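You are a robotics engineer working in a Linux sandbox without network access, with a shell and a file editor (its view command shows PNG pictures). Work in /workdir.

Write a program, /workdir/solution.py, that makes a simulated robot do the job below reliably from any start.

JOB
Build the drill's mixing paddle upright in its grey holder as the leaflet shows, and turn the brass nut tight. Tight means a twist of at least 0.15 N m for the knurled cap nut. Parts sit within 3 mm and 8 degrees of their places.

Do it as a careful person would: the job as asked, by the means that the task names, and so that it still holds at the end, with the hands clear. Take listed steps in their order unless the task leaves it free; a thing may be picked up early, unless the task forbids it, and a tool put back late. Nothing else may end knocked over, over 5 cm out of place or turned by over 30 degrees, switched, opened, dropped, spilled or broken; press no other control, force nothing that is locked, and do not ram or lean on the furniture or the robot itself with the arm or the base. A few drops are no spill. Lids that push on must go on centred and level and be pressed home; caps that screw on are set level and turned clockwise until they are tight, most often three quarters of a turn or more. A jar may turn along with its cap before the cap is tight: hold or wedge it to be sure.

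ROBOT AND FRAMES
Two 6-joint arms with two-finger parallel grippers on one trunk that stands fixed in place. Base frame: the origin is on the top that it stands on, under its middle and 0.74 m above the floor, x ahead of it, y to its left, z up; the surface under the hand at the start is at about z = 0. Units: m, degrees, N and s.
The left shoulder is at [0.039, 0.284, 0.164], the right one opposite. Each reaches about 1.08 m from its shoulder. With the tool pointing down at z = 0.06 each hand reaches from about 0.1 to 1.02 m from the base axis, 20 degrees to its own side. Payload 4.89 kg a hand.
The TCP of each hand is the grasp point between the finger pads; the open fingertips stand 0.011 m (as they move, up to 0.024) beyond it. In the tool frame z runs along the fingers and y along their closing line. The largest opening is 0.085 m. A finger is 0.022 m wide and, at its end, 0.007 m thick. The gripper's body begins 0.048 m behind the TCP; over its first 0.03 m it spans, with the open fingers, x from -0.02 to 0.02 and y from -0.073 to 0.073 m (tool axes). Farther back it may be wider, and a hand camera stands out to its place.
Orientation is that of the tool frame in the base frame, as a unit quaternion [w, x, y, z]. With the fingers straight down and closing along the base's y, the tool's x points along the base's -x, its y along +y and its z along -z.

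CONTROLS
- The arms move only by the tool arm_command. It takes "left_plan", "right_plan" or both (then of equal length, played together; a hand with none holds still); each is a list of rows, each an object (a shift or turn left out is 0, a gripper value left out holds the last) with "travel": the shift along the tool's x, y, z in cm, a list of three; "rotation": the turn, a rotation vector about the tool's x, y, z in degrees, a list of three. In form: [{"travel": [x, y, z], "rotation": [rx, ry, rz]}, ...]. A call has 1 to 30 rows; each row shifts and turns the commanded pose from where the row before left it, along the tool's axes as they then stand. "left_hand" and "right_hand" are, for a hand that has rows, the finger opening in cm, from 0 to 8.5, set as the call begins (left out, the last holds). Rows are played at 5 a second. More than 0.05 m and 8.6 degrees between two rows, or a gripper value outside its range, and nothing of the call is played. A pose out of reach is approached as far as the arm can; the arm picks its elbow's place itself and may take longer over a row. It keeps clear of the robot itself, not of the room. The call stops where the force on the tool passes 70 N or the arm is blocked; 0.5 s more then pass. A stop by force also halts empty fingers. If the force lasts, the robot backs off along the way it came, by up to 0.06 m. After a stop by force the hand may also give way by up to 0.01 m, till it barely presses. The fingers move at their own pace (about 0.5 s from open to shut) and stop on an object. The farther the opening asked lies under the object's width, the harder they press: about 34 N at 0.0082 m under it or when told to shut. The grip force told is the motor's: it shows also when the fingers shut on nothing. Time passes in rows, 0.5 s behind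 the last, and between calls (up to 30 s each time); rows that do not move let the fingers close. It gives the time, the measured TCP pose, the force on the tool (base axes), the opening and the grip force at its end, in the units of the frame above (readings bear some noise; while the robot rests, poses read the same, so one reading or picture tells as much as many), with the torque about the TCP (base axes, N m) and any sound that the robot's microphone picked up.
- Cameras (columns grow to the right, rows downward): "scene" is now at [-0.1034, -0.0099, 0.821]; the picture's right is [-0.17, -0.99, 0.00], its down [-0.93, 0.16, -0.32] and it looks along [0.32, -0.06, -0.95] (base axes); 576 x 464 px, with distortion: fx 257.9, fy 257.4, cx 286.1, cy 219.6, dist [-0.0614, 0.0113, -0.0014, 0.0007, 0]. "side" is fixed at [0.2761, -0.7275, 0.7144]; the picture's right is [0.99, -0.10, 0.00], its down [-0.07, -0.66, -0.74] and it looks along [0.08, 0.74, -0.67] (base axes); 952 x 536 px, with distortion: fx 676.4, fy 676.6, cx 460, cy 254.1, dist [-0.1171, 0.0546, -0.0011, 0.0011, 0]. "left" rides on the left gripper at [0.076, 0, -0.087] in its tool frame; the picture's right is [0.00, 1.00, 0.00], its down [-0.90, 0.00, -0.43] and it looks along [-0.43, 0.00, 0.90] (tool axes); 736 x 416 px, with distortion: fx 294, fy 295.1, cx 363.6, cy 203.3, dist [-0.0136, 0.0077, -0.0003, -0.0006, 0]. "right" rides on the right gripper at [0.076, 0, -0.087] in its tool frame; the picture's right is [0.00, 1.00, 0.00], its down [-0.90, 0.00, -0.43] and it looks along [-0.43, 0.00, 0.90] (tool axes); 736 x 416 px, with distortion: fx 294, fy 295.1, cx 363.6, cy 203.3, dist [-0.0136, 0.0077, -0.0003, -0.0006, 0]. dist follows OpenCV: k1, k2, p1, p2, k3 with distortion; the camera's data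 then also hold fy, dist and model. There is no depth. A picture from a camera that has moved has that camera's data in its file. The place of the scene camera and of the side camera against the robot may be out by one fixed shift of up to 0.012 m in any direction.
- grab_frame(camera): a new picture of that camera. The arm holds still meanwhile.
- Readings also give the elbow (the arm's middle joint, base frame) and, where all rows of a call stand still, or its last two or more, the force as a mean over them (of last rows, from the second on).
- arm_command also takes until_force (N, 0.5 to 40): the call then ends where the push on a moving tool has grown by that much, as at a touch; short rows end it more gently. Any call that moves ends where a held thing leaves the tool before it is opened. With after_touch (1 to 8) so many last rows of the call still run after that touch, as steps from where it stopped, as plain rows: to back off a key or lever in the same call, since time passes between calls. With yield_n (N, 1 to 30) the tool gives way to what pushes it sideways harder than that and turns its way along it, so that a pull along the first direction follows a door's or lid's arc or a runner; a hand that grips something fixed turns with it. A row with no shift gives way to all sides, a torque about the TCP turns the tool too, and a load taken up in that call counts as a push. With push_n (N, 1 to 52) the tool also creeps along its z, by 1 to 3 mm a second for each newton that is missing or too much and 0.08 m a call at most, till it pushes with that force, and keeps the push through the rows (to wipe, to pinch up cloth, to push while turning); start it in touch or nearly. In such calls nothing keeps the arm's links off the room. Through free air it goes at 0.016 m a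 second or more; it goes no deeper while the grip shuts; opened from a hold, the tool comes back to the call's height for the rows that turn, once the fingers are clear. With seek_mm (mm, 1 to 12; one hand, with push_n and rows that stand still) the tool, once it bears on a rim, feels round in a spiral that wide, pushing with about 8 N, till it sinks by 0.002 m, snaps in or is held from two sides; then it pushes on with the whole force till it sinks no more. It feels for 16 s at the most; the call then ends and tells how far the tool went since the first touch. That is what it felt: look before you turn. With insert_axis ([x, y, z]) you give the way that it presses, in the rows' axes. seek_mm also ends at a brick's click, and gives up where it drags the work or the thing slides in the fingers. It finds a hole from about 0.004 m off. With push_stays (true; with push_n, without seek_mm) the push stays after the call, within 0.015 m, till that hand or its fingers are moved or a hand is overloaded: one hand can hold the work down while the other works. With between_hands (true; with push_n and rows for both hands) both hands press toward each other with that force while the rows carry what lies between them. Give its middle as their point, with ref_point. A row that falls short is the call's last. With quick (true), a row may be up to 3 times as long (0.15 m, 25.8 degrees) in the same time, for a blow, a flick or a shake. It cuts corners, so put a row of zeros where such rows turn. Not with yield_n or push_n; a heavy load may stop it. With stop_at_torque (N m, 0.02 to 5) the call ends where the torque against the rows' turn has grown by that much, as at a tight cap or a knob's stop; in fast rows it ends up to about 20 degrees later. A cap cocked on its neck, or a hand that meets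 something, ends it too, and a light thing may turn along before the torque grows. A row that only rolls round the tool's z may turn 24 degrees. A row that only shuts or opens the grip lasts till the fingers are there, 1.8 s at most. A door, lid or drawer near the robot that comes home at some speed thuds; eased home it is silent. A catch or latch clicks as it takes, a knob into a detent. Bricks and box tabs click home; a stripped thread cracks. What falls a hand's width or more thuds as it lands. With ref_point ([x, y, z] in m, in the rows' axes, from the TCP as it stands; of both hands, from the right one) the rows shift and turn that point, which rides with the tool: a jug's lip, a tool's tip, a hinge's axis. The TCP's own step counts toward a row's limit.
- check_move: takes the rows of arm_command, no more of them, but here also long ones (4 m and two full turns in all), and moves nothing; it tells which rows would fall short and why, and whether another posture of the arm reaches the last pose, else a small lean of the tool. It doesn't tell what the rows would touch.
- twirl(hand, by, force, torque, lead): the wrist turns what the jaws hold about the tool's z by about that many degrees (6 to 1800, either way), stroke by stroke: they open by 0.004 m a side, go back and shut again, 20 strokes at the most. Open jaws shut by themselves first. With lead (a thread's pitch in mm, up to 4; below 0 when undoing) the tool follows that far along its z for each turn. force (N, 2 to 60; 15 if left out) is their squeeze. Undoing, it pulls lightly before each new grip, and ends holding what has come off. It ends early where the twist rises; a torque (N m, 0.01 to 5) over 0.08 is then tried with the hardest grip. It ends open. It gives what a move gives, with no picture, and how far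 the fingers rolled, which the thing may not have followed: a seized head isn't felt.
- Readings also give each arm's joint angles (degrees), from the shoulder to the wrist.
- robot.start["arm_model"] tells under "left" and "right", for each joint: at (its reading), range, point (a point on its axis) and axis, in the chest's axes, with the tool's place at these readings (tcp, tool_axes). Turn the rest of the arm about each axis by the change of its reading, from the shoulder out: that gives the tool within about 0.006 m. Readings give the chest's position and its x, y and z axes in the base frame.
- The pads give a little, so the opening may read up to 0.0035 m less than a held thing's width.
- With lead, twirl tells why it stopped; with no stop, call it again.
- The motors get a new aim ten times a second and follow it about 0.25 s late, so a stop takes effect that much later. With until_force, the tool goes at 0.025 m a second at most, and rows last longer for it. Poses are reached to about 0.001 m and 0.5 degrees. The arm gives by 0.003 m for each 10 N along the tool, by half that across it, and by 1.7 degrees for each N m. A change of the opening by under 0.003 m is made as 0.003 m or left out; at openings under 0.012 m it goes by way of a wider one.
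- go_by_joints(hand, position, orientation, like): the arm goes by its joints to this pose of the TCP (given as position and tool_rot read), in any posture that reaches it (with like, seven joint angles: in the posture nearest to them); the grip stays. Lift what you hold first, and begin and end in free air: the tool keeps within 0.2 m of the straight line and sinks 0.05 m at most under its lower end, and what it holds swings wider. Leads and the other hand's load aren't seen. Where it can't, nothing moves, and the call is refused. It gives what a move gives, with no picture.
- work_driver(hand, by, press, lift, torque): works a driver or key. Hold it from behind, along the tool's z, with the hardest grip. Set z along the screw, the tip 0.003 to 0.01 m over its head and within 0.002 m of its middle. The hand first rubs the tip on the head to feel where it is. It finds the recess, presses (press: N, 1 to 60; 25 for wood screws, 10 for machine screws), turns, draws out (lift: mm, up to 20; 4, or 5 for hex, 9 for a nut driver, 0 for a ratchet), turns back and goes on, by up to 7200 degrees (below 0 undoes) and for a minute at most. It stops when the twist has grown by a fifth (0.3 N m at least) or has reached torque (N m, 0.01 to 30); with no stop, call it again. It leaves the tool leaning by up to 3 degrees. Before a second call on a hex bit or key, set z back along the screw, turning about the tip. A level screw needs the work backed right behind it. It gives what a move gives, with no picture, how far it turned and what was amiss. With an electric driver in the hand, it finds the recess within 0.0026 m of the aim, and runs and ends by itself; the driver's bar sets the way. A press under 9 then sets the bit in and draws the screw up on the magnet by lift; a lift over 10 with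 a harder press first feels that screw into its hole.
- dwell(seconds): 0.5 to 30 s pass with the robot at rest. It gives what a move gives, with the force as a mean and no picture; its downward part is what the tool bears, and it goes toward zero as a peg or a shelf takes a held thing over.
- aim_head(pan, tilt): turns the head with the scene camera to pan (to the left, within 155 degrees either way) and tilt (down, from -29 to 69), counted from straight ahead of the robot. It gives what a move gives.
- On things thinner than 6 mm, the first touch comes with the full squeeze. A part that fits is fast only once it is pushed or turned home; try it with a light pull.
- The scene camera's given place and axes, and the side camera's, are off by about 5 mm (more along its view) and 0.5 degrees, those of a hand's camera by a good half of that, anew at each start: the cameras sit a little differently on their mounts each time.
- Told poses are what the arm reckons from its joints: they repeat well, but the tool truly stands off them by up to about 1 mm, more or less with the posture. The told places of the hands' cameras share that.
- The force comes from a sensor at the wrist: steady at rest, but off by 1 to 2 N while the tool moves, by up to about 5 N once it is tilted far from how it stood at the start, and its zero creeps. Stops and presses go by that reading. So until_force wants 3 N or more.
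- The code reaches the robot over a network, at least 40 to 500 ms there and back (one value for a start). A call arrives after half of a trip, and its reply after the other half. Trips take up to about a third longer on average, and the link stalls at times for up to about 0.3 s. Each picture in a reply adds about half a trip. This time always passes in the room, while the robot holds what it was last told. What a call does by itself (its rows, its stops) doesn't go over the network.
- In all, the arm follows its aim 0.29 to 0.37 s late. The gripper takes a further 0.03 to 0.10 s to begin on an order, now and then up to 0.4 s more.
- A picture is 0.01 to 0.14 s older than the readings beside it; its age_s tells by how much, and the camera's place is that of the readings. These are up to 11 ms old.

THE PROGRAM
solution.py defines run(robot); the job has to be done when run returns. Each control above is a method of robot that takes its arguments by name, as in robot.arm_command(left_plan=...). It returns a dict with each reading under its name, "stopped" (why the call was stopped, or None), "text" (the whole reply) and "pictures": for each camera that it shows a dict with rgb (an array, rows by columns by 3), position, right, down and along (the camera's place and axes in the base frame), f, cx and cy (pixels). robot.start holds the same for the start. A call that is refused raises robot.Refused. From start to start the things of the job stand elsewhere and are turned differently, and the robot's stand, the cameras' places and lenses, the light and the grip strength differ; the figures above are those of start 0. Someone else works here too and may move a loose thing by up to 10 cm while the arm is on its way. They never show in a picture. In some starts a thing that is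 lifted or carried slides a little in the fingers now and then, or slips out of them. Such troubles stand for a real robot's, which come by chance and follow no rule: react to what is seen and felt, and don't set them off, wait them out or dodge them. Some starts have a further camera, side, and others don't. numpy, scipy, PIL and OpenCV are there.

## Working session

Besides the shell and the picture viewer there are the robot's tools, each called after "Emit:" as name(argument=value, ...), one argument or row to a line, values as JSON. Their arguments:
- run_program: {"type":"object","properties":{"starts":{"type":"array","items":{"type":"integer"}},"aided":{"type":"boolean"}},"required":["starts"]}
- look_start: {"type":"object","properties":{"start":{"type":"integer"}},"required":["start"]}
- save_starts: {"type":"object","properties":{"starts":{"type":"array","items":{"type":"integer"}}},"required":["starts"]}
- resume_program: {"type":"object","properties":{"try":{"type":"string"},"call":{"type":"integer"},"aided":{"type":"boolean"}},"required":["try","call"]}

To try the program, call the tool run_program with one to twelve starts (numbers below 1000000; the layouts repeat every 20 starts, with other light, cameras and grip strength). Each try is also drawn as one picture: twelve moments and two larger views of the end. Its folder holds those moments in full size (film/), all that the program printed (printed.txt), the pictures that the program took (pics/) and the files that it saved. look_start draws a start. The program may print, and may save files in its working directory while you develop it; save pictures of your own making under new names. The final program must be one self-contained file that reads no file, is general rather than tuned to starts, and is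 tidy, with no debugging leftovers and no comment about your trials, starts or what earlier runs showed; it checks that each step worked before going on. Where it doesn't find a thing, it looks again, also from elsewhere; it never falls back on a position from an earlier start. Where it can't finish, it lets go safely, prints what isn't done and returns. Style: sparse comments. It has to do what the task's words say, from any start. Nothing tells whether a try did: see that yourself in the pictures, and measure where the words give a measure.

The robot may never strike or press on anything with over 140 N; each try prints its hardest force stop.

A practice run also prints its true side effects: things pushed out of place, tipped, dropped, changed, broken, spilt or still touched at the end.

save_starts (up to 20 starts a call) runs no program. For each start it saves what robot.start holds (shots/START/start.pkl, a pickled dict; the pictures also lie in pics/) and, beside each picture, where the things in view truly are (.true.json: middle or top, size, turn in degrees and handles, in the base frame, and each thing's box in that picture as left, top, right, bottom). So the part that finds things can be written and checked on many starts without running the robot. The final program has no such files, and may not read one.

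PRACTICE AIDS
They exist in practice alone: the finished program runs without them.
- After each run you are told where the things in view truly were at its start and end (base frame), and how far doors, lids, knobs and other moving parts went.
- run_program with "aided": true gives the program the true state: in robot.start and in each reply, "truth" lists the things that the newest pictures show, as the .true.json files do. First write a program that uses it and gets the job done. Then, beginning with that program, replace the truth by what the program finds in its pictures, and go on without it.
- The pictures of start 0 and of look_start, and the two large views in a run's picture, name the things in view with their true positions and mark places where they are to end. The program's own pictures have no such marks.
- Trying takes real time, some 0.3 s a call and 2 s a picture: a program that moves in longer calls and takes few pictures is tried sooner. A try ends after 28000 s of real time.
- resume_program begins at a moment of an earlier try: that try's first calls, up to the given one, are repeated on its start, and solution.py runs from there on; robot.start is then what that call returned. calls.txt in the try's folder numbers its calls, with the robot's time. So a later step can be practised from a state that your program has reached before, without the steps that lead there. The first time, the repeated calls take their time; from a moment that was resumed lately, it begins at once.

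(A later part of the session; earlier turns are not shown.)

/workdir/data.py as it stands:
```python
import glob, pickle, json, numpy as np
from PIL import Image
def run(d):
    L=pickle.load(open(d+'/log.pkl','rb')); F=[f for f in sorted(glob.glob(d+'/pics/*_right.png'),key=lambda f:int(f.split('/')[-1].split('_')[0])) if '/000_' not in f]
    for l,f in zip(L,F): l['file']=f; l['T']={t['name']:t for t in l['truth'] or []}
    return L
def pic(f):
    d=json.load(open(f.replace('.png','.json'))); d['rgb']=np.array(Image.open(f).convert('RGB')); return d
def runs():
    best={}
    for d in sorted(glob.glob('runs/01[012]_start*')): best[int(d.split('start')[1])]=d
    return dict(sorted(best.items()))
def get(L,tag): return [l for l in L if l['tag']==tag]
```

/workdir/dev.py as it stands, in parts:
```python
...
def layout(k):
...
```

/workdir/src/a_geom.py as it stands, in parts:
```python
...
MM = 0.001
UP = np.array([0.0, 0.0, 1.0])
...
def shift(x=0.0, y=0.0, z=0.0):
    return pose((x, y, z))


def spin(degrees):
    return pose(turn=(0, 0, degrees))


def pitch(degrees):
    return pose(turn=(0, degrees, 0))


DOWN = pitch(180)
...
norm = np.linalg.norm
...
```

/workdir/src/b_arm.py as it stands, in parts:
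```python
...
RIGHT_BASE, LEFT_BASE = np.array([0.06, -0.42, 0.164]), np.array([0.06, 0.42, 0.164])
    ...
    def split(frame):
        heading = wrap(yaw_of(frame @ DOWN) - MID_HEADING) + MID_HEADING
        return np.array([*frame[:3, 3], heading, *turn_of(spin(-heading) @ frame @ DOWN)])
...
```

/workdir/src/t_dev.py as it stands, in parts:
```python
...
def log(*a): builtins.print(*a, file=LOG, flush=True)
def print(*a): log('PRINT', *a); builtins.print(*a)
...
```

Emit:
run_program(
  starts=[8,11,13,14,15,16,17,18,19,20,21,22],
  aided=true,
)

```text
start 8: the program ran to its end; ended at 440 s after 223 calls; force stops 0; side effects: none; picture: runs/017_start8/film.png
truly, at the start (base frame, m): paddle holder middle [0.19, -0.189, 0.019], turned 100.0 degrees; paddle shaft middle [0.225, -0.03, 0.114], turned -90.0 degrees; splash guard middle [0.21, 0.268, 0.011], turned 2.0 degrees; long spacer middle [0.23, 0.045, 0.031], turned -90.0 degrees; six-blade turbine middle [0.057, 0.154, 0.017], turned 161.0 degrees; short spacer middle [0.167, -0.013, 0.018], turned -91.0 degrees; three-blade propeller middle [0.105, 0.077, 0.02], turned -70.0 degrees; knurled cap nut middle [0.14, 0.023, 0.017], turned 5.0 degrees; paddle leaflet middle [0.454, 0.023, 0.133], turned -95.0 degrees
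truly, at the end (base frame, m): paddle holder middle [0.19, -0.189, 0.019], turned 100.0 degrees; paddle shaft middle [0.19, -0.189, 0.111], turned -80.0 degrees; splash guard middle [0.191, -0.189, 0.084], turned -1.0 degrees; long spacer middle [0.191, -0.189, 0.118], turned -80.0 degrees; six-blade turbine middle [0.19, -0.189, 0.152], turned 160.0 degrees; short spacer middle [0.19, -0.189, 0.174], turned -6.0 degrees; three-blade propeller middle [0.194, -0.19, 0.196], turned -20.0 degrees; knurled cap nut middle [0.19, -0.189, 0.218], turned -4.0 degrees; paddle leaflet middle [0.454, 0.023, 0.133], turned -95.0 degrees; paddle parts board middle [0.17, 0.075, 0.02], turned -90.0 degrees
The paddle is built and its nut is tight.

start 11: the program ran to its end; ended at 604 s after 248 calls; force stops 0; side effects: none; picture: runs/017_start11/film.png
truly, at the start (base frame, m): paddle holder middle [0.19, -0.183, 0.019], turned -101.0 degrees; paddle shaft middle [0.225, -0.03, 0.114], turned -90.0 degrees; splash guard middle [0.238, 0.202, 0.019], turned -123.0 degrees; long spacer middle [0.234, 0.017, 0.031], turned -178.0 degrees; six-blade turbine middle [0.058, 0.183, 0.018], turned -175.0 degrees; short spacer middle [0.163, -0.007, 0.018], turned -138.0 degrees; three-blade propeller middle [0.121, 0.088, 0.02], turned -153.0 degrees; knurled cap nut middle [0.081, -0.156, 0.009], turned -43.0 degrees; paddle leaflet middle [0.454, 0.034, 0.133], turned -93.0 degrees
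truly, at the end (base frame, m): paddle holder middle [0.19, -0.183, 0.019], turned -101.0 degrees; paddle shaft middle [0.19, -0.182, 0.111], turned -101.0 degrees; splash guard middle [0.19, -0.182, 0.084], turned -112.0 degrees; long spacer middle [0.19, -0.182, 0.118], turned 151.0 degrees; six-blade turbine middle [0.19, -0.182, 0.152], turned -161.0 degrees; short spacer middle [0.19, -0.182, 0.174], turned -135.0 degrees; three-blade propeller middle [0.189, -0.185, 0.196], turned -102.0 degrees; knurled cap nut middle [0.19, -0.182, 0.218], turned -115.0 degrees; paddle leaflet middle [0.454, 0.034, 0.133], turned -93.0 degrees; paddle parts board middle [0.17, 0.075, 0.02], turned -90.0 degrees
The paddle is built and its nut is tight.

start 13: the program ran to its end; ended at 447 s after 230 calls; force stops 0; side effects: none; picture: runs/017_start13/film.png
truly, at the start (base frame, m): paddle holder middle [0.161, -0.178, 0.019], turned -9.0 degrees; paddle shaft middle [0.225, -0.03, 0.114], turned -90.0 degrees; splash guard middle [0.165, 0.178, 0.019], turned -90.0 degrees; long spacer middle [0.243, 0.012, 0.031], turned 133.0 degrees; six-blade turbine middle [0.054, 0.257, 0.012], turned -166.0 degrees; short spacer middle [0.165, 0.045, 0.018], turned -90.0 degrees; three-blade propeller middle [0.105, 0.077, 0.02], turned -70.0 degrees; knurled cap nut middle [0.155, -0.024, 0.017], turned -81.0 degrees; paddle leaflet middle [0.41, 0.053, 0.133], turned -88.0 degrees
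truly, at the end (base frame, m): paddle holder middle [0.161, -0.178, 0.019], turned -9.0 degrees; paddle shaft middle [0.162, -0.177, 0.111], turned -68.0 degrees; splash guard middle [0.162, -0.178, 0.084], turned -96.0 degrees; long spacer middle [0.162, -0.178, 0.118], turned 106.0 degrees; six-blade turbine middle [0.161, -0.178, 0.152], turned 169.0 degrees; short spacer middle [0.162, -0.178, 0.174], turned -92.0 degrees; three-blade propeller middle [0.16, -0.18, 0.196], turned -128.0 degrees; knurled cap nut middle [0.162, -0.177, 0.218], turned -79.0 degrees; paddle leaflet middle [0.41, 0.053, 0.133], turned -88.0 degrees; paddle parts board middle [0.17, 0.075, 0.02], turned -90.0 degrees
The paddle is built and its nut is tight.

start 14: the program ran to its end; ended at 486 s after 226 calls; force stops 0; side effects: none; picture: runs/017_start14/film.png
truly, at the start (base frame, m): paddle holder middle [0.224, -0.19, 0.019], turned -28.0 degrees; paddle shaft middle [0.225, -0.03, 0.114], turned -90.0 degrees; splash guard middle [0.24, 0.139, 0.019], turned 20.0 degrees; long spacer middle [0.264, 0.017, 0.031], turned -162.0 degrees; six-blade turbine middle [0.074, 0.169, 0.02], turned -78.0 degrees; short spacer middle [0.158, -0.005, 0.018], turned -166.0 degrees; three-blade propeller middle [0.095, 0.077, 0.02], turned -94.0 degrees; knurled cap nut middle [0.151, -0.058, 0.017], turned -118.0 degrees; paddle leaflet middle [0.459, 0.029, 0.133], turned -94.0 degrees
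truly, at the end (base frame, m): paddle holder middle [0.224, -0.19, 0.019], turned -28.0 degrees; paddle shaft middle [0.224, -0.19, 0.111], turned -88.0 degrees; splash guard middle [0.224, -0.191, 0.084], turned 20.0 degrees; long spacer middle [0.224, -0.19, 0.118], turned -144.0 degrees; six-blade turbine middle [0.224, -0.19, 0.152], turned -88.0 degrees; short spacer middle [0.224, -0.19, 0.174], turned -163.0 degrees; three-blade propeller middle [0.221, -0.192, 0.196], turned -148.0 degrees; knurled cap nut middle [0.224, -0.19, 0.218], turned -119.0 degrees; paddle leaflet middle [0.459, 0.029, 0.133], turned -94.0 degrees; paddle parts board middle [0.17, 0.075, 0.02], turned -90.0 degrees
The paddle is built and its nut is tight.

start 15: the program ran to its end; ended at 531 s after 254 calls; force stops 0; side effects: none; picture: runs/017_start15/film.png
truly, at the start (base frame, m): paddle holder middle [0.224, -0.261, 0.019], turned 167.0 degrees; paddle shaft middle [0.225, -0.08, 0.114], turned -90.0 degrees; splash guard middle [0.26, 0.154, 0.019], turned -90.0 degrees; long spacer middle [0.315, -0.036, 0.023], turned 92.0 degrees; six-blade turbine middle [0.122, 0.215, 0.012], turned -131.0 degrees; short spacer middle [0.167, -0.025, 0.018], turned -149.0 degrees; three-blade propeller middle [0.104, 0.013, 0.02], turned -176.0 degrees; knurled cap nut middle [0.086, -0.174, 0.009], turned 126.0 degrees; paddle leaflet middle [0.458, -0.026, 0.133], turned -85.0 degrees
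truly, at the end (base frame, m): paddle holder middle [0.224, -0.261, 0.019], turned 167.0 degrees; paddle shaft middle [0.224, -0.261, 0.111], turned -72.0 degrees; splash guard middle [0.224, -0.261, 0.084], turned -87.0 degrees; long spacer middle [0.225, -0.261, 0.118], turned 102.0 degrees; six-blade turbine middle [0.224, -0.261, 0.152], turned -133.0 degrees; short spacer middle [0.224, -0.261, 0.174], turned -124.0 degrees; three-blade propeller middle [0.227, -0.259, 0.196], turned 48.0 degrees; knurled cap nut middle [0.224, -0.261, 0.218], turned 125.0 degrees; paddle leaflet middle [0.458, -0.026, 0.133], turned -85.0 degrees; paddle parts board middle [0.171, 0.025, 0.02], turned -90.0 degrees
short spacer: the fingers missed the short spacer; trying again
The paddle is built and its nut is tight.

start 16: the program ran to its end; ended at 286 s after 223 calls; force stops 2, the hardest at 73 N; side effects: mx propeller is still touched; mx nut is still touched; picture: runs/017_start16/film.png
truly, at the start (base frame, m): paddle holder middle [0.167, -0.164, 0.019], turned 10.0 degrees; paddle shaft middle [0.225, -0.03, 0.114], turned -90.0 degrees; splash guard middle [0.221, 0.223, 0.018], turned -107.0 degrees; long spacer middle [0.23, 0.045, 0.031], turned -90.0 degrees; six-blade turbine middle [0.09, 0.224, 0.018], turned -50.0 degrees; short spacer middle [0.08, -0.136, 0.01], turned -82.0 degrees; three-blade propeller middle [0.105, 0.077, 0.02], turned -70.0 degrees; knurled cap nut middle [0.149, -0.031, 0.017], turned -69.0 degrees; paddle leaflet middle [0.411, 0.091, 0.133], turned -89.0 degrees
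truly, at the end (base frame, m): paddle holder middle [0.167, -0.164, 0.019], turned 10.0 degrees; paddle shaft middle [0.303, -0.297, 0.106], turned -134.0 degrees; splash guard middle [0.302, -0.298, 0.079], turned -123.0 degrees; long spacer middle [0.303, -0.297, 0.113], turned -101.0 degrees; six-blade turbine middle [0.304, -0.296, 0.147], turned -73.0 degrees; short spacer middle [0.304, -0.296, 0.169], turned -27.0 degrees; three-blade propeller middle [0.302, -0.298, 0.191], turned -134.0 degrees; knurled cap nut middle [0.306, -0.296, 0.221], turned -81.0 degrees; paddle leaflet middle [0.411, 0.091, 0.133], turned -89.0 degrees; paddle parts board middle [0.17, 0.075, 0.02], turned -90.0 degrees
turbine: the fingers missed the turbine; trying again
cap nut: it does not go on; trying again
Stopped: the right arm was held up: stopped in row 11 (right hand): the force on the tool passed its limit at 70 N (the readings are from after the stop); the commanded pose is now the measured one. Not done: cap nut, tightening the nut

start 17: the program ran to its end; ended at 698 s after 485 calls; force stops 0; side effects: none; picture: runs/017_start17/film.png
truly, at the start (base frame, m): paddle holder middle [0.214, -0.171, 0.019], turned 58.0 degrees; paddle shaft middle [0.225, -0.03, 0.114], turned -90.0 degrees; splash guard middle [0.247, 0.236, 0.017], turned -5.0 degrees; long spacer middle [0.299, 0.015, 0.023], turned -169.0 degrees; six-blade turbine middle [0.067, 0.26, 0.012], turned -56.0 degrees; short spacer middle [0.165, 0.045, 0.018], turned -90.0 degrees; three-blade propeller middle [0.105, 0.077, 0.02], turned -70.0 degrees; knurled cap nut middle [0.152, -0.026, 0.017], turned -63.0 degrees; paddle leaflet middle [0.432, 0.029,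 0.133], turned -87.0 degrees; paddle parts board middle [0.17, 0.075, 0.02], turned -90.0 degrees
truly, at the end (base frame, m): paddle holder middle [0.214, -0.171, 0.019], turned 58.0 degrees; paddle shaft middle [0.214, -0.171, 0.111], turned -122.0 degrees; splash guard middle [0.214, -0.171, 0.084], turned 7.0 degrees; long spacer middle [0.214, -0.171, 0.118], turned 180.0 degrees; six-blade turbine middle [0.214, -0.171, 0.152], turned -62.0 degrees; short spacer middle [0.214, -0.171, 0.174], turned -94.0 degrees; three-blade propeller middle [0.216, -0.174, 0.196], turned -61.0 degrees; knurled cap nut middle [0.152, -0.026, 0.017], turned -63.0 degrees; paddle parts board middle [0.17, 0.075, 0.02], turned -90.0 degrees; paddle leaflet middle [0.432, 0.029, 0.133], turned -87.0 degrees
cap nut: the fingers did not get round the cap nut; trying again
cap nut: the fingers did not get round the cap nut; trying again
cap nut: the fingers did not get round the cap nut; trying again
cap nut: the fingers did not get round the cap nut; trying again
Stopped: the fingers did not get round the cap nut. Not done: cap nut, tightening the nut

start 18: the program ran to its end; ended at 425 s after 226 calls; force stops 0; side effects: none; picture: runs/017_start18/film.png
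truly, at the start (base frame, m): paddle holder middle [0.215, -0.172, 0.019], turned -12.0 degrees; paddle shaft middle [0.225, -0.03, 0.114], turned -90.0 degrees; splash guard middle [0.226, 0.217, 0.019], turned -156.0 degrees; long spacer middle [0.242, 0.007, 0.031], turned -171.0 degrees; six-blade turbine middle [0.078, 0.178, 0.02], turned -23.0 degrees; short spacer middle [0.071, -0.137, 0.01], turned -81.0 degrees; three-blade propeller middle [0.105, 0.077, 0.02], turned -70.0 degrees; knurled cap nut middle [0.176, -0.002, 0.017], turned 29.0 degrees; paddle leaflet middle [0.452, 0.04, 0.133], turned -78.0 degrees
truly, at the end (base frame, m): paddle holder middle [0.215, -0.172, 0.019], turned -12.0 degrees; paddle shaft middle [0.215, -0.172, 0.111], turned -71.0 degrees; splash guard middle [0.215, -0.172, 0.084], turned -159.0 degrees; long spacer middle [0.214, -0.172, 0.118], turned -169.0 degrees; six-blade turbine middle [0.215, -0.172, 0.152], turned -11.0 degrees; short spacer middle [0.215, -0.172, 0.174], turned -81.0 degrees; three-blade propeller middle [0.218, -0.173, 0.196], turned -11.0 degrees; knurled cap nut middle [0.215, -0.172, 0.218], turned -42.0 degrees; paddle leaflet middle [0.452, 0.04, 0.133], turned -78.0 degrees; paddle parts board middle [0.17, 0.075, 0.02], turned -90.0 degrees
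The paddle is built and its nut is tight.

start 19: the program ran to its end; ended at 467 s after 234 calls; force stops 0; side effects: none; picture: runs/017_start19/film.png
truly, at the start (base frame, m): paddle holder middle [0.175, -0.217, 0.019], turned 153.0 degrees; paddle shaft middle [0.225, -0.03, 0.114], turned -90.0 degrees; splash guard middle [0.241, 0.233, 0.017], turned -118.0 degrees; long spacer middle [0.23, 0.045, 0.031], turned -90.0 degrees; six-blade turbine middle [0.213, 0.108, 0.02], turned -102.0 degrees; short spacer middle [0.107, 0.018, 0.018], turned 142.0 degrees; three-blade propeller middle [0.111, 0.075, 0.02], turned -103.0 degrees; knurled cap nut middle [0.089, -0.055, 0.017], turned -44.0 degrees; paddle leaflet middle [0.449, 0.036, 0.133], turned -94.0 degrees
truly, at the end (base frame, m): paddle holder middle [0.175, -0.217, 0.019], turned 153.0 degrees; paddle shaft middle [0.175, -0.217, 0.111], turned -86.0 degrees; splash guard middle [0.175, -0.217, 0.084], turned -112.0 degrees; long spacer middle [0.174, -0.217, 0.118], turned -95.0 degrees; six-blade turbine middle [0.175, -0.217, 0.152], turned -87.0 degrees; short spacer middle [0.174, -0.217, 0.174], turned 140.0 degrees; three-blade propeller middle [0.175, -0.22, 0.196], turned -86.0 degrees; knurled cap nut middle [0.175, -0.217, 0.218], turned 5.0 degrees; paddle leaflet middle [0.449, 0.036, 0.133], turned -94.0 degrees; paddle parts board middle [0.17, 0.075, 0.02], turned -90.0 degrees
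The paddle is built and its nut is tight.

start 20: the program ran to its end; ended at 732 s after 492 calls; force stops 0; side effects: none; picture: runs/017_start20/film.png
truly, at the start (base frame, m): paddle holder middle [0.207, -0.211, 0.019], turned -161.0 degrees; paddle shaft middle [0.225, -0.03, 0.114], turned -90.0 degrees; splash guard middle [0.22, 0.171, 0.019], turned -151.0 degrees; long spacer middle [0.23, 0.045, 0.031], turned -90.0 degrees; six-blade turbine middle [0.084, 0.16, 0.02], turned -172.0 degrees; short spacer middle [0.129, 0.015, 0.018], turned -177.0 degrees; three-blade propeller middle [0.14, 0.066, 0.02], turned 8.0 degrees; knurled cap nut middle [0.153, -0.056, 0.017], turned 77.0 degrees; paddle leaflet middle [0.445, 0.03, 0.133], turned -90.0 degrees
truly, at the end (base frame, m): paddle holder middle [0.207, -0.211, 0.019], turned -161.0 degrees; paddle shaft middle [0.207, -0.211, 0.111], turned -101.0 degrees; splash guard middle [0.207, -0.211, 0.084], turned -147.0 degrees; long spacer middle [0.207, -0.211, 0.118], turned -87.0 degrees; six-blade turbine middle [0.207, -0.211, 0.152], turned -161.0 degrees; short spacer middle [0.207, -0.211, 0.174], turned 180.0 degrees; three-blade propeller middle [0.207, -0.208, 0.196], turned 79.0 degrees; knurled cap nut middle [0.153, -0.056, 0.017], turned 77.0 degrees; paddle parts board middle [0.17, 0.075, 0.02], turned -90.0 degrees; paddle leaflet middle [0.445, 0.03, 0.133], turned -90.0 degrees
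turbine: the fingers missed the turbine; trying again
cap nut: the fingers did not get round the cap nut; trying again
cap nut: the fingers did not get round the cap nut; trying again
cap nut: the fingers did not get round the cap nut; trying again
cap nut: the fingers did not get round the cap nut; trying again
Stopped: the fingers did not get round the cap nut. Not done: cap nut, tightening the nut

start 21: the program ran to its end; ended at 509 s after 277 calls; force stops 0; side effects: none; picture: runs/017_start21/film.png
truly, at the start (base frame, m): paddle holder middle [0.2, -0.211, 0.019], turned 135.0 degrees; paddle shaft middle [0.225, -0.03, 0.114], turned -90.0 degrees; splash guard middle [0.197, 0.194, 0.019], turned 135.0 degrees; long spacer middle [0.23, 0.045, 0.031], turned -90.0 degrees; six-blade turbine middle [0.075, 0.177, 0.02], turned 137.0 degrees; short spacer middle [0.166, -0.032, 0.018], turned -156.0 degrees; three-blade propeller middle [0.137, 0.069, 0.02], turned 38.0 degrees; knurled cap nut middle [0.102, -0.063, 0.017], turned -98.0 degrees; paddle leaflet middle [0.414, 0.089, 0.133], turned -89.0 degrees
truly, at the end (base frame, m): paddle holder middle [0.2, -0.211, 0.019], turned 135.0 degrees; paddle shaft middle [0.2, -0.21, 0.111], turned -104.0 degrees; splash guard middle [0.199, -0.211, 0.084], turned 137.0 degrees; long spacer middle [0.199, -0.211, 0.118], turned -73.0 degrees; six-blade turbine middle [0.2, -0.21, 0.152], turned 135.0 degrees; short spacer middle [0.2, -0.211, 0.174], turned -121.0 degrees; three-blade propeller middle [0.197, -0.208, 0.196], turned 135.0 degrees; knurled cap nut middle [0.199, -0.21, 0.218], turned -54.0 degrees; paddle parts board middle [0.17, 0.075, 0.02],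 turned -90.0 degrees; paddle leaflet middle [0.414, 0.089, 0.133], turned -89.0 degrees
propeller: the arm finds no way; trying again
propeller: the fingers missed the propeller; trying again
The paddle is built and its nut is tight.

start 22: the program ran to its end; ended at 515 s after 253 calls; force stops 0; side effects: none; picture: runs/017_start22/film.png
truly, at the start (base frame, m): paddle holder middle [0.147, -0.213, 0.019], turned 17.0 degrees; paddle shaft middle [0.225, -0.03, 0.114], turned -90.0 degrees; splash guard middle [0.21, 0.15, 0.019], turned -90.0 degrees; long spacer middle [0.26, 0.017, 0.031], turned -177.0 degrees; six-blade turbine middle [0.079, 0.264, 0.012], turned 177.0 degrees; short spacer middle [0.145, -0.015, 0.018], turned 106.0 degrees; three-blade propeller middle [0.105, 0.077, 0.02], turned -70.0 degrees; knurled cap nut middle [0.128, -0.094, 0.009], turned -45.0 degrees; paddle leaflet middle [0.452, 0.061, 0.133], turned -84.0 degrees
truly, at the end (base frame, m): paddle holder middle [0.147, -0.213, 0.019], turned 17.0 degrees; paddle shaft middle [0.147, -0.213, 0.111], turned -102.0 degrees; splash guard middle [0.147, -0.214, 0.084], turned -84.0 degrees; long spacer middle [0.147, -0.214, 0.118], turned 163.0 degrees; six-blade turbine middle [0.147, -0.213, 0.152], turned -163.0 degrees; short spacer middle [0.147, -0.213, 0.174], turned 40.0 degrees; three-blade propeller middle [0.146, -0.217, 0.196], turned -102.0 degrees; knurled cap nut middle [0.147, -0.213, 0.218], turned -59.0 degrees; paddle parts board middle [0.17, 0.075, 0.02], turned -90.0 degrees; paddle leaflet middle [0.452, 0.061, 0.133], turned -84.0 degrees
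splash guard: the fingers missed the splash guard; trying again
The paddle is built and its nut is tight.
```

```bash
cd /workdir && python3 ev.py 017
```

```text
start8: 
start11: GRIP shaft #29 +2s op 9.9->5.3 from [224.6 -30.8 191.6] at [224.1 -30.6 235.3] 
    slid shaft 0.47 [-0.5  0.4 44.4] [-0.1  0.  -0. ]
    seek shaft #41
    seek shaft #43
    seek shaft #49
    seek shaft #51
start13: 
start14: 
start15: slid turbine 0.62 [-0.5 -0.5 -0.6] [-0.  -0.2 14.5]
    short spacer: the fingers missed the short spacer; trying again
    track short spacer lost
start16: slid shaft 0.63 [-0.3 -0.1 35.2] [ 0.2 -0.1  0. ]
    turbine: the fingers missed the turbine; trying again
    track turbine lost
    cap nut: it does not go on; trying again
    Stopped: the right arm was held up: stopped in row 11 (right hand): the force on the tool passed its limit at 70 N
start17: cap nut: the fingers did not get round the cap nut; trying again
    cap nut: the fingers did not get round the cap nut; trying again
    cap nut: the fingers did not get round the cap nut; trying again
    cap nut: the fingers did not get round the cap nut; trying again
    Stopped: the fingers did not get round the cap nut. Not done: cap nut, tightening the nut
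start18: 
start19: 
start20: turbine: the fingers missed the turbine; trying again
    track turbine lost
    cap nut: the fingers did not get round the cap nut; trying again
    cap nut: the fingers did not get round the cap nut; trying again
    cap nut: the fingers did not get round the cap nut; trying again
    cap nut: the fingers did not get round the cap nut; trying again
    Stopped: the fingers did not get round the cap nut. Not done: cap nut, tightening the nut
start21: slid propeller 0.64 [-0.5  0.7 -0.4] [ -0.4   0.  120.6]
    propeller: the arm finds no way; trying again
    propeller: the fingers missed the propeller; trying again
    track propeller lost
start22: splash guard: the fingers missed the splash guard; trying again
    track splash guard lost
```

```bash
cd /workdir && grep -A70 '== cap nut' runs/017_start16/log.txt | tail -n +7 | cut -c1-200 | head -60; echo ====; grep -A14 '== cap nut' runs/017_start17/log.txt | head -16| cut -c1-230
```

```text
track cap nut True c [149.2 -31.2  17. ] yaw -4.1 tilt 0.0 | true c [149. -31.  17.] yaw -69.0 tilt 0
   #193 t255  {'until_force': 6} [150.  -31.3  34.2] tilt 0.4 yaw 35.9 F [0.0, -0.1, 0.0] M [0.01, -0.01, 0.01] op 0.0422 
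   #194 t256  {'right_hand': 0} [149.9 -31.6  35.2] tilt 0.4 yaw 35.9 F [0.5, -0.2, 1.6] M [-0.05, 0.04, 0.02] op 0.0251 
   #195 t258   [149.7 -31.6  52.6] tilt 0.4 yaw 35.9 F [0.7, 0.0, -1.1] M [0.0, 0.1, -0.01] op 0.0251 
   #196 t260   [149.5 -31.  300.3] tilt 0.2 yaw 35.9 F [0.2, 0.1, -1.5] M [-0.02, 0.04, 0.0] op 0.0251 
   #199 t261   [160.4 -64.6 300.3] tilt 0.1 yaw 49.3 F [-0.1, 0.4, -1.2] M [-0.07, 0.01, 0.01] op 0.0251 
   #200 look 43
  held support 0.57 slid shift [ 1.7 -0.3 -2. ] turn [ 1.1 -1.3 -0. ]
check_grip c [159.4 -66.2 284.1] yaw 9.3 tilt 1.7 | true c [160. -65. 282.] yaw -56.0 tilt 0
track_holder True [ 167.8 -164.3    0. ] tilt 0.0 yaw 9.8 | [0.167, -0.164, 0.019]
   #202 t264   [ 168.3 -162.4  269. ] tilt 1.7 yaw 49.5 F [0.2, -0.2, -0.9] M [0.03, 0.03, 0.01] op 0.0251 
   #203 look 44
  held support 0.53 slid shift [ 0.3 -0.6  2.3] turn [-0.1  0.2  0. ]
check_grip c [ 167.3 -165.   250.5] yaw 9.6 tilt 0.3 | true c [ 168. -163.  248.] yaw -55.0 tilt 2
   #204 t265   [ 168.6 -161.8  261.4] tilt 1.7 yaw 49.5 F [0.0, 0.1, -0.8] M [-0.02, -0.02, 0.01] op 0.0251 
   #205 t266   [ 168.5 -161.9  260.9] tilt 1.3 yaw 49.5 F [0.3, 0.1, -1.3] M [-0.03, 0.05, 0.03] op 0.0251 
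   #206 t268  {'until_force': 4} [ 169.1 -161.4  245. ] tilt 1.2 yaw 49.5 F [0.5, -0.1, 0.5] M [-0.03, 0.02, 0.01] op 0.0251 stopped in row 6 (right hand): the force on the tool changed by as much as 
   #207 t269   [ 168.6 -161.9  270.3] tilt 1.2 yaw 49.5 F [0.5, 0.0, -3.7] M [-0.01, -0.03, 0.0] op 0.0251 
   #208 look 45
  held support 0.53 steady shift [-0.1  0.5 -0.1] turn [-0.  0. -0.]
check_grip c [ 167.3 -163.9  251.9] yaw 9.6 tilt 0.2 | true c [ 168. -162.  249.] yaw -55.0 tilt 0
   #209 t270   [ 168.7 -162.5  260.3] tilt 1.3 yaw 50.1 F [0.3, 0.6, -3.3] M [0.17, 0.07, 0.02] op 0.0251 
   #210 t272  {'until_force': 4} [ 168.9 -161.4  244.9] tilt 1.5 yaw 50.1 F [-0.1, 0.3, -2.4] M [0.09, 0.07, 0.02] op 0.0251 stopped in row 6 (right hand): the force on the tool changed by as much as 
   #211 t273   [ 168.6 -162.2  270.4] tilt 1.4 yaw 50.1 F [-0.1, 0.7, -3.2] M [0.11, 0.01, -0.01] op 0.0251 
   #212 look 46
  held support 0.53 steady shift [ 0.2 -0.1  0.1] turn [ 0.1 -0.1 -0. ]
check_grip c [ 167.2 -164.5  252. ] yaw 10.1 tilt 0.2 | true c [ 168. -163.  249.] yaw -55.0 tilt 0
   #213 t275   [ 169.4 -162.4  260.4] tilt 1.6 yaw 49.5 F [-0.5, 1.1, -3.3] M [0.14, 0.23, 0.01] op 0.0251 
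   #214 t276  {'until_force': 4} [ 169.2 -161.4  245. ] tilt 1.6 yaw 49.6 F [-0.4, 0.8, -2.8] M [0.07, 0.09, 0.03] op 0.0251 stopped in row 6 (right hand): the force on the tool changed by as much as 
   #215 t278   [ 169.4 -162.   270.4] tilt 1.6 yaw 49.6 F [0.3, 0.6, -3.9] M [0.14, 0.21, 0.0] op 0.0251 
PRINT cap nut: it does not go on; trying again
   #216 t279   [ 169.8 -161.9  299.7] tilt 1.7 yaw 49.5 F [0.3, 0.1, -3.5] M [-0.01, 0.02, 0.0] op 0.0251 
   #219 t282   [ 306.5 -299.8  214. ] tilt 1.4 yaw 24.8 F [0.4, 1.0, 3.2] M [-0.07, 0.09, 0.01] op 0.0248 stops so far: 1, the hardest at 70 N stopped in row 11 (right hand): the force on the tool pas
PRINT Stopped: the right arm was held up: stopped in row 11 (right hand): the force on the tool passed its limit at 70 N (the readings are from after the stop); the commanded pose is now the measured 
   #220 t284   [ 307.2 -299.   299. ] tilt 1.4 yaw 24.8 F [-0.2, 0.2, -1.9] M [-0.06, -0.03, 0.0] op 0.0248 stops so far: 1, the hardest at 70 N
   #223 t286   [ 305.9 -296.4  213.6] tilt 1.3 yaw 24.7 F [-0.4, 0.5, 5.4] M [0.06, 0.05, 0.01] op 0.0248 stops so far: 2, the hardest at 73 N stopped in row 7 (right hand): the force on the tool pass
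====
plan_pick == cap nut lean 0 z 26.5
   #178 t231  {'right_hand': 4.2} [153.1 -24.4 299.3] tilt 0.6 yaw 39.8 F [-0.2, -0.1, 0.1] M [0.02, -0.05, -0.02] op 0.042 
   #179 look 36
track cap nut True c [151.8 -25.8  17. ] yaw 0.4 tilt 0.0 | true c [152. -26.  17.] yaw -63.0 tilt 0
   #180 t234   [151.5 -25.3  93.1] tilt 0.1 yaw 40.2 F [-0.2, 0.3, 0.4] M [-0.04, -0.04, 0.0] op 0.0416 
   #181 look 37
track cap nut True c [152.4 -25.4  17. ] yaw -0.3 tilt 0.0 | true c [152. -26.  17.] yaw -63.0 tilt 0
   #182 t238  {'until_force': 6} [153.  -20.9  54.2] tilt 0.8 yaw 39.4 F [-0.2, -0.2, -0.3] M [0.02, -0.03, -0.05] op 0.042 the right forearm leant on something, up to 75 N hardest press of base, trunk or arm so far: 73 N stops so
   #183 t240   [152.1 -25.3  92.5] tilt 0.3 yaw 39.4 F [-0.2, 0.0, -0.4] M [0.0, -0.02, -0.03] op 0.042 hardest press of base, trunk or arm so far: 73 N stops so far: 1
plan_pick == cap nut lean 0 z 26.5
   #185 t242  {'right_hand': 4.2} [152.1 -24.9 299.7] tilt 0.3 yaw 39.9 F [0.0, 0.0, -0.3] M [0.0, -0.01, -0.02] op 0.042 hardest press of base, trunk or arm so far: 73 N stops so far: 1
   #186 look 38
track cap nut True c [152.4 -25.4  17. ] yaw -1.3 tilt 0.0 | true c [152. -26.  17.] yaw -63.0 tilt 0
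   #187 t244   [152.3 -25.5  92.5] tilt 0.3 yaw 38.9 F [-0.4, 0.1, 0.5] M [-0.01, -0.05, -0.01] op 0.0416 hardest press of base, trunk or arm so far: 73 N stops so far: 1
   #188 look 39
track cap nut True c [152.5 -25.4  17. ] yaw -1.3 tilt 0.0 | true c [152. -26.  17.] yaw -63.0 tilt 0
```

View /workdir/runs/017_start16/film.png

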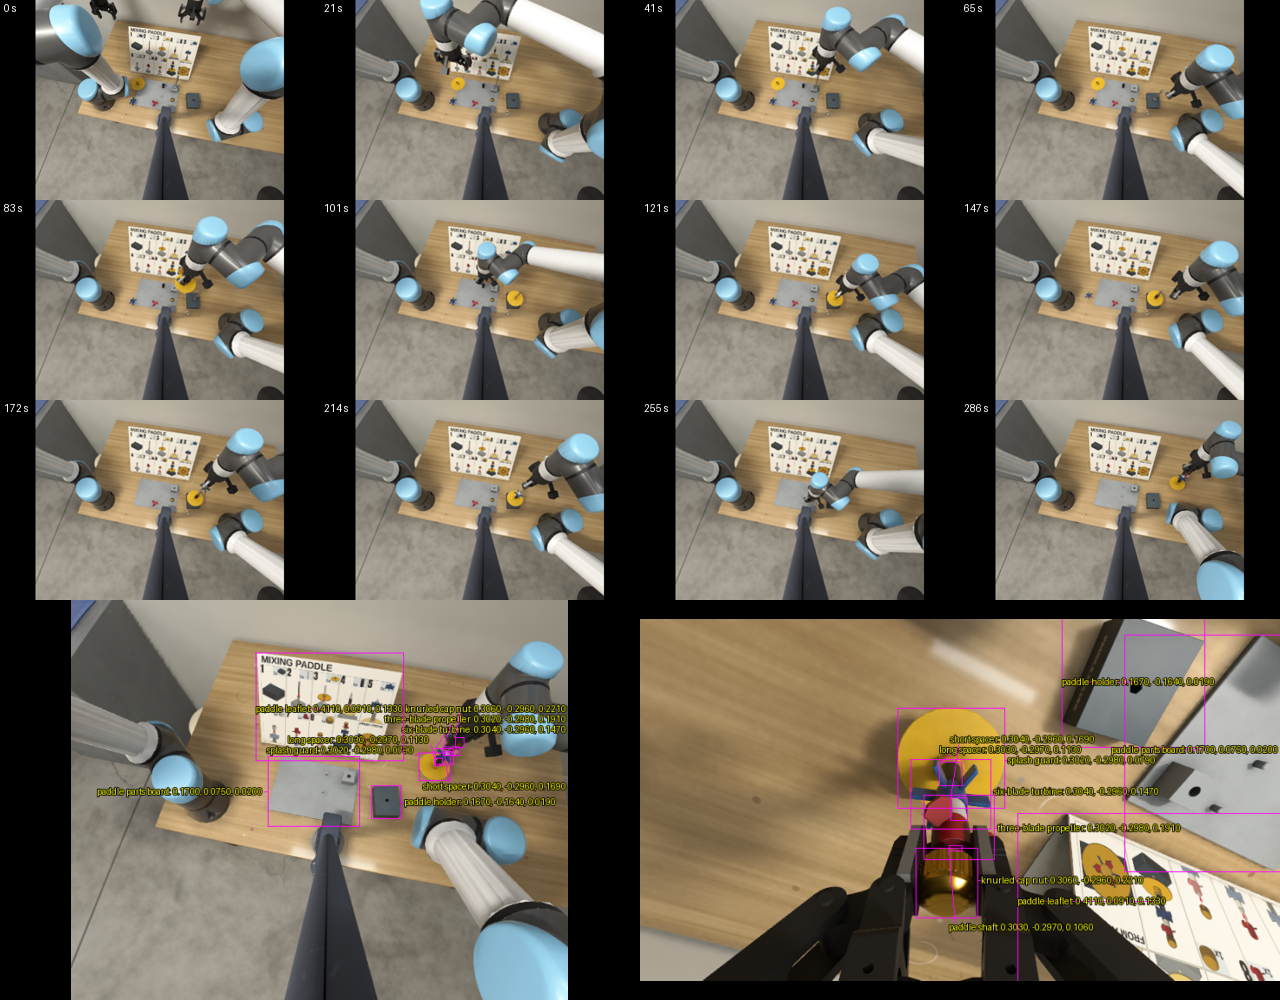

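```bash
cd /workdir && grep -h 'leant' runs/017_start17/log.txt | cut -c1-150 | head -3;  grep -h 'leant' runs/017_start20/log.txt | cut -c1-150 | head -3; grep -l 'leant' runs/*/*.txt | tr '\n' ' '; grep -h -m2 -o '.\{0,150\}leant.\{0,80\}' runs/00*/*.txt runs/01[0-3]*/*.txt | head; cat kin_x.py | head -40; grep -n 'leant' runs/017_start17/calls.txt | head -2
```

```text
   #182 t238  {'until_force': 6} [153.  -20.9  54.2] tilt 0.8 yaw 39.4 F [-0.2, -0.2, -0.3] M [0.02, -0.03, -0.05] op 0.042 the right forearm leant on
   #189 t249  {'until_force': 6} [153.9 -21.9  53.9] tilt 0.6 yaw 38.9 F [-0.4, 0.1, -0.2] M [-0.02, -0.06, -0.02] op 0.042 the right forearm leant on
   #196 t259  {'until_force': 6} [154.8 -21.2  54.1] tilt 0.4 yaw 44.0 F [-0.4, 0.4, -0.3] M [-0.06, -0.05, -0.03] op 0.042 the right forearm leant on
   #197 t272  {'until_force': 6} [154.5 -52.7  55.2] tilt 0.7 yaw 60.5 F [0.3, -0.8, 0.5] M [0.1, 0.06, -0.02] op 0.0426 the right forearm leant on so
   #204 t283  {'until_force': 6} [154.8 -51.8  54.8] tilt 0.5 yaw 63.2 F [0.6, 0.1, 0.4] M [-0.01, 0.09, -0.04] op 0.0426 the right forearm leant on s
   #211 t294  {'until_force': 6} [155.2 -51.1  55.8] tilt 0.7 yaw 61.1 F [1.0, -1.5, -0.7] M [0.24, 0.14, 0.0] op 0.0426 the right forearm leant on so
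runs/005_start0/printed.txt runs/007_start0/printed.txt runs/015_start10/log.txt runs/017_start14/log.txt runs/017_start17/log.txt runs/017_start18/log.txt runs/017_start19/log.txt runs/017_start20/log.txt runs/017_start21/log.txt the left wrist leant on something, up to 42 N
go t 197.7 [ 0.1516 -0.0545  0.0534] err [-1.4  1.5 19.9] [0.  0.3 0.2] F [0.4, 0.0, -0.7] M [-0.03, 0.06, 0.0] op 0.0416 0.0 ['the right forearm leant on something, up to 29 N', 'stops so far: 1', 'stopped in row 2 (right hand): t
from base_x import *
BASE = np.array([0.06, -0.42, 0.164])
def arm(p, R):
    z = R[:, 2]; w = p - 0.242 * z; d = w - BASE
    q1 = np.arctan2(d[1], d[0]) - np.arcsin(0.134 / np.hypot(d[0], d[1]))
    u = np.array([np.cos(q1), np.sin(q1), 0]); n = np.array([-u[1], u[0], 0])
    a = np.cross(n, z); a /= np.linalg.norm(a)
    w2 = w + 0.1 * a; w1 = w2 - 0.127 * n
    r, h = (w1 - BASE) @ u, (w1 - BASE)[2]; L = np.hypot(r, h)
    bend = np.arccos((L * L - .425 ** 2 - .392 ** 2) / (2 * .425 * .392))
    lift = np.arctan2(h, r) + np.arctan2(.392 * np.sin(bend), .425 + .392 * np.cos(bend))
    e = BASE + .425 * (np.cos(lift) * u + [0, 0, np.sin(lift)]) + 0.007 * n
    q5 = np.arccos(z @ n)
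    q6 = np.arctan2(R[:, 1] @ a * -1, R[:, 0] @ a)
    q4 = np.arctan2(-a[2], -a @ u)
    return dict(q=np.degrees([q1, np.pi / 2 - lift, bend, q4 + np.pi / 2 - lift + bend, q5, q6]), w=w, w2=w2, w1=w1, e=e, n=n, a=a, u=u)
if __name__ == '__main__':
    print(arm(np.array([0.5118, -0.2296, 0.3512]), DOWN))
    print(arm(np.array([0.225, -0.04, 0.2]), Rz(90) @ Ry(-50) @ DOWN)['q'], [18.3, -28.6, 0.0, 151.9, 143.5, 43.7, -63.0])
    print(arm(np.array([0.36, 0.03, 0.27]), Ry(-20) @ DOWN)['q'], [48.5, 1.3, 0.0, 105.6, 120.2, 104.3, 46.9])
```

```bash
cd /workdir && cat > t24.py <<'E'
from dev import *
import re,glob
def joints(tool):
    along = tool[:3, 2]; wrist = tool[:3, 3] - 0.242 * along; out = wrist - RIGHT_BASE
    swing = np.arctan2(out[1], out[0]) - np.arcsin(0.134 / np.hypot(*out[:2]))
    ahead, side = np.array([np.cos(swing), np.sin(swing), 0]), np.array([-np.sin(swing), np.cos(swing), 0])
    back = np.cross(side, along); back /= norm(back); middle = wrist + 0.1 * back; first = middle - 0.127 * side
    reach, rise = (first - RIGHT_BASE) @ ahead, first[2] - RIGHT_BASE[2]
    bend = np.arccos(np.clip((reach ** 2 + rise ** 2 - 0.425 ** 2 - 0.392 ** 2) / (2 * 0.425 * 0.392), -1, 1))
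    lift = np.arctan2(rise, reach) + np.arctan2(0.392 * np.sin(bend), 0.425 + 0.392 * np.cos(bend))
    elbow = RIGHT_BASE + 0.425 * (np.cos(lift) * ahead + np.sin(lift) * UP)
    return first,elbow,side
for d in sorted(glob.glob('runs/01[457]_start*')):
    k=int(d.split('start')[1]); s=layout(k%20); top=s.holder[:3,3]+(0,0,0.218); seen=0; lean=0; rows=[]
    for l in open(d+'/log.txt'):
        if l.startswith('plan_pick =='): part=l.split('== ')[1].split(' lean')[0]; lean=float(l.split('lean')[1].split()[0])
        m=re.match(r'   #(\d+) t(\d+) .*?\[(.*?)\] tilt (\S+) yaw (\S+)',l)
        if m and ("'until_force': 6" in l or 'leant' in l) and part!='shaft':
            p=np.array(m[3].split(),float)*MM; tilt=float(m[4]); yaw=float(m[5])
            res=[]
            for sg in ((1,-1) if tilt>2 else (0,)):
                tool=shift(*p)@spin(yaw)@pitch(sg*tilt)@DOWN; f,e,side=joints(tool); ax=(f-e)/norm(f-e); r=(top-f)*1000
                res.append((norm(r),r@ax,r@side,r@np.cross(ax,side)))
            if 'leant' in l or min(res)[0]<100:
                if 'leant' in l: seen+=1
                if seen<=2: print(d[5:],part,'#'+m[1],'tilt',tilt,'LEANT '+l.split('leant on something')[1][:12]+l.split(' leant')[0][-14:] if 'leant' in l else '',' '.join('d%.0f along %.0f side %.0f perp %.0f;'%r for r in res))
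E
python3 t24.py
```

```text
014_start0 short spacer #141 tilt 11.9  d149 along -29 side -42 perp -140; d66 along 16 side -49 perp -41;
014_start0 cap nut #189 tilt 36.3  d145 along -30 side 45 perp -134; d95 along -18 side -82 perp 44;
014_start2 short spacer #124 tilt 11.9  d140 along -18 side 38 perp -134; d57 along 12 side 9 perp -55;
014_start3 short spacer #127 tilt 23.7  d157 along -40 side -23 perp -150; d82 along 37 side 52 perp 52;
014_start3 cap nut #174 tilt 12.0  d92 along 89 side 18 perp 12; d110 along 76 side -56 perp 54;
014_start4 short spacer #123 tilt 24.2  d162 along -45 side 6 perp -155; d68 along -0 side -64 perp -24;
014_start4 cap nut #171 tilt 12.2  d133 along -24 side -7 perp -130; d60 along 24 side 38 perp -40;
014_start6 short spacer #123 tilt 23.8  d154 along -9 side 94 perp -121; d30 along 15 side -8 perp -25;
015_start10 cap nut #172 tilt 0.5 LEANT , up to 32 N right forearm d65 along 33 side -2 perp -56;
015_start10 cap nut #173 tilt 0.6 LEANT , up to 47 N right forearm d66 along 33 side -2 perp -57;
015_start12 long spacer #76 tilt 0.1  d97 along 26 side 36 perp -87;
015_start12 cap nut #171 tilt 16.0  d83 along 23 side 2 perp -80; d87 along 24 side -77 perp -32;
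015_start5 short spacer #123 tilt 7.6  d111 along 79 side 67 perp 43; d76 along 60 side 39 perp -27;
015_start5 cap nut #189 tilt 16.2  d82 along -2 side -32 perp -75; d121 along -8 side 39 perp -114;
015_start6 short spacer #121 tilt 0.4  d84 along 27 side 46 perp -65;
015_start6 cap nut #168 tilt 8.0  d99 along 72 side 53 perp 43; d67 along 53 side 25 perp -33;
015_start7 short spacer #123 tilt 0.0  d97 along -11 side 13 perp -96;
015_start7 cap nut #171 tilt 0.2  d73 along 21 side 28 perp -64;
015_start9 short spacer #125 tilt 0.3  d98 along 38 side 74 perp -53;
017_start11 short spacer #150 tilt 0.5  d70 along 27 side 10 perp -64;
017_start13 cap nut #182 tilt 0.3  d75 along 31 side 39 perp -57;
017_start14 short spacer #128 tilt 0.1  d70 along 33 side -27 perp -55;
017_start14 cap nut #178 tilt 0.2 LEANT , up to 24 N right forearm d69 along 67 side -9 perp -11;
017_start14 cap nut #179 tilt 0.2 LEANT , up to 25 N right forearm d69 along 68 side -9 perp -11;
017_start15 short spacer #152 tilt 8.1  d100 along 24 side -57 perp -78; d108 along 22 side -90 perp -54;
017_start15 cap nut #202 tilt 15.8  d90 along 81 side -35 perp -14; d181 along 120 side -33 perp 131;
017_start16 cap nut #193 tilt 0.4  d71 along 45 side 41 perp -37;
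017_start17 short spacer #130 tilt 0.0  d92 along 3 side -21 perp -90;
017_start17 cap nut #182 tilt 0.8 LEANT , up to 75 N right forearm d79 along 62 side -5 perp -48;
017_start17 cap nut #189 tilt 0.6 LEANT , up to 73 N right forearm d78 along 62 side -4 perp -47;
017_start18 cap nut #176 tilt 0.3 LEANT , up to 27 N right forearm d65 along 33 side 1 perp -56;
017_start18 cap nut #177 tilt 0.6 LEANT , up to 39 N right forearm d65 along 33 side 0 perp -56;
017_start19 short spacer #127 tilt 16.2  d171 along -51 side -18 perp -163; d68 along 0 side -45 perp -51;
017_start19 cap nut #178 tilt 15.8 LEANT , up to 80 N right forearm d80 along 64 side 33 perp -35; d103 along 25 side -57 perp -82;
017_start19 cap nut #185 tilt 16.1  d71 along 42 side 22 perp -53; d82 along 25 side -62 perp -46;
017_start20 short spacer #145 tilt 8.0  d130 along -14 side -41 perp -122; d76 along 15 side -48 perp -57;
017_start20 cap nut #197 tilt 0.7 LEANT , up to 72 N right forearm d80 along 59 side -7 perp -52;
017_start20 cap nut #204 tilt 0.5 LEANT , up to 72 N right forearm d79 along 58 side -7 perp -53;
017_start21 short spacer #125 tilt 0.2  d68 along 30 side -3 perp -60;
017_start21 cap nut #226 tilt 7.7 LEANT , up to 23 N right forearm d67 along 57 side -8 perp -35; d74 along 51 side -50 perp -17;
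017_start21 cap nut #227 tilt 7.8 LEANT , up to 31 N right forearm d67 along 57 side -7 perp -34; d74 along 51 side -50 perp -18;
017_start22 short spacer #153 tilt 0.0  d94 along 5 side 24 perp -91;
017_start22 cap nut #203 tilt 8.0  d76 along 35 side 35 perp -58; d76 along 55 side 49 perp 19;
017_start8 short spacer #125 tilt 0.2  d71 along 25 side 11 perp -66;
017_start8 cap nut #175 tilt 0.1  d90 along 4 side -15 perp -89;
```

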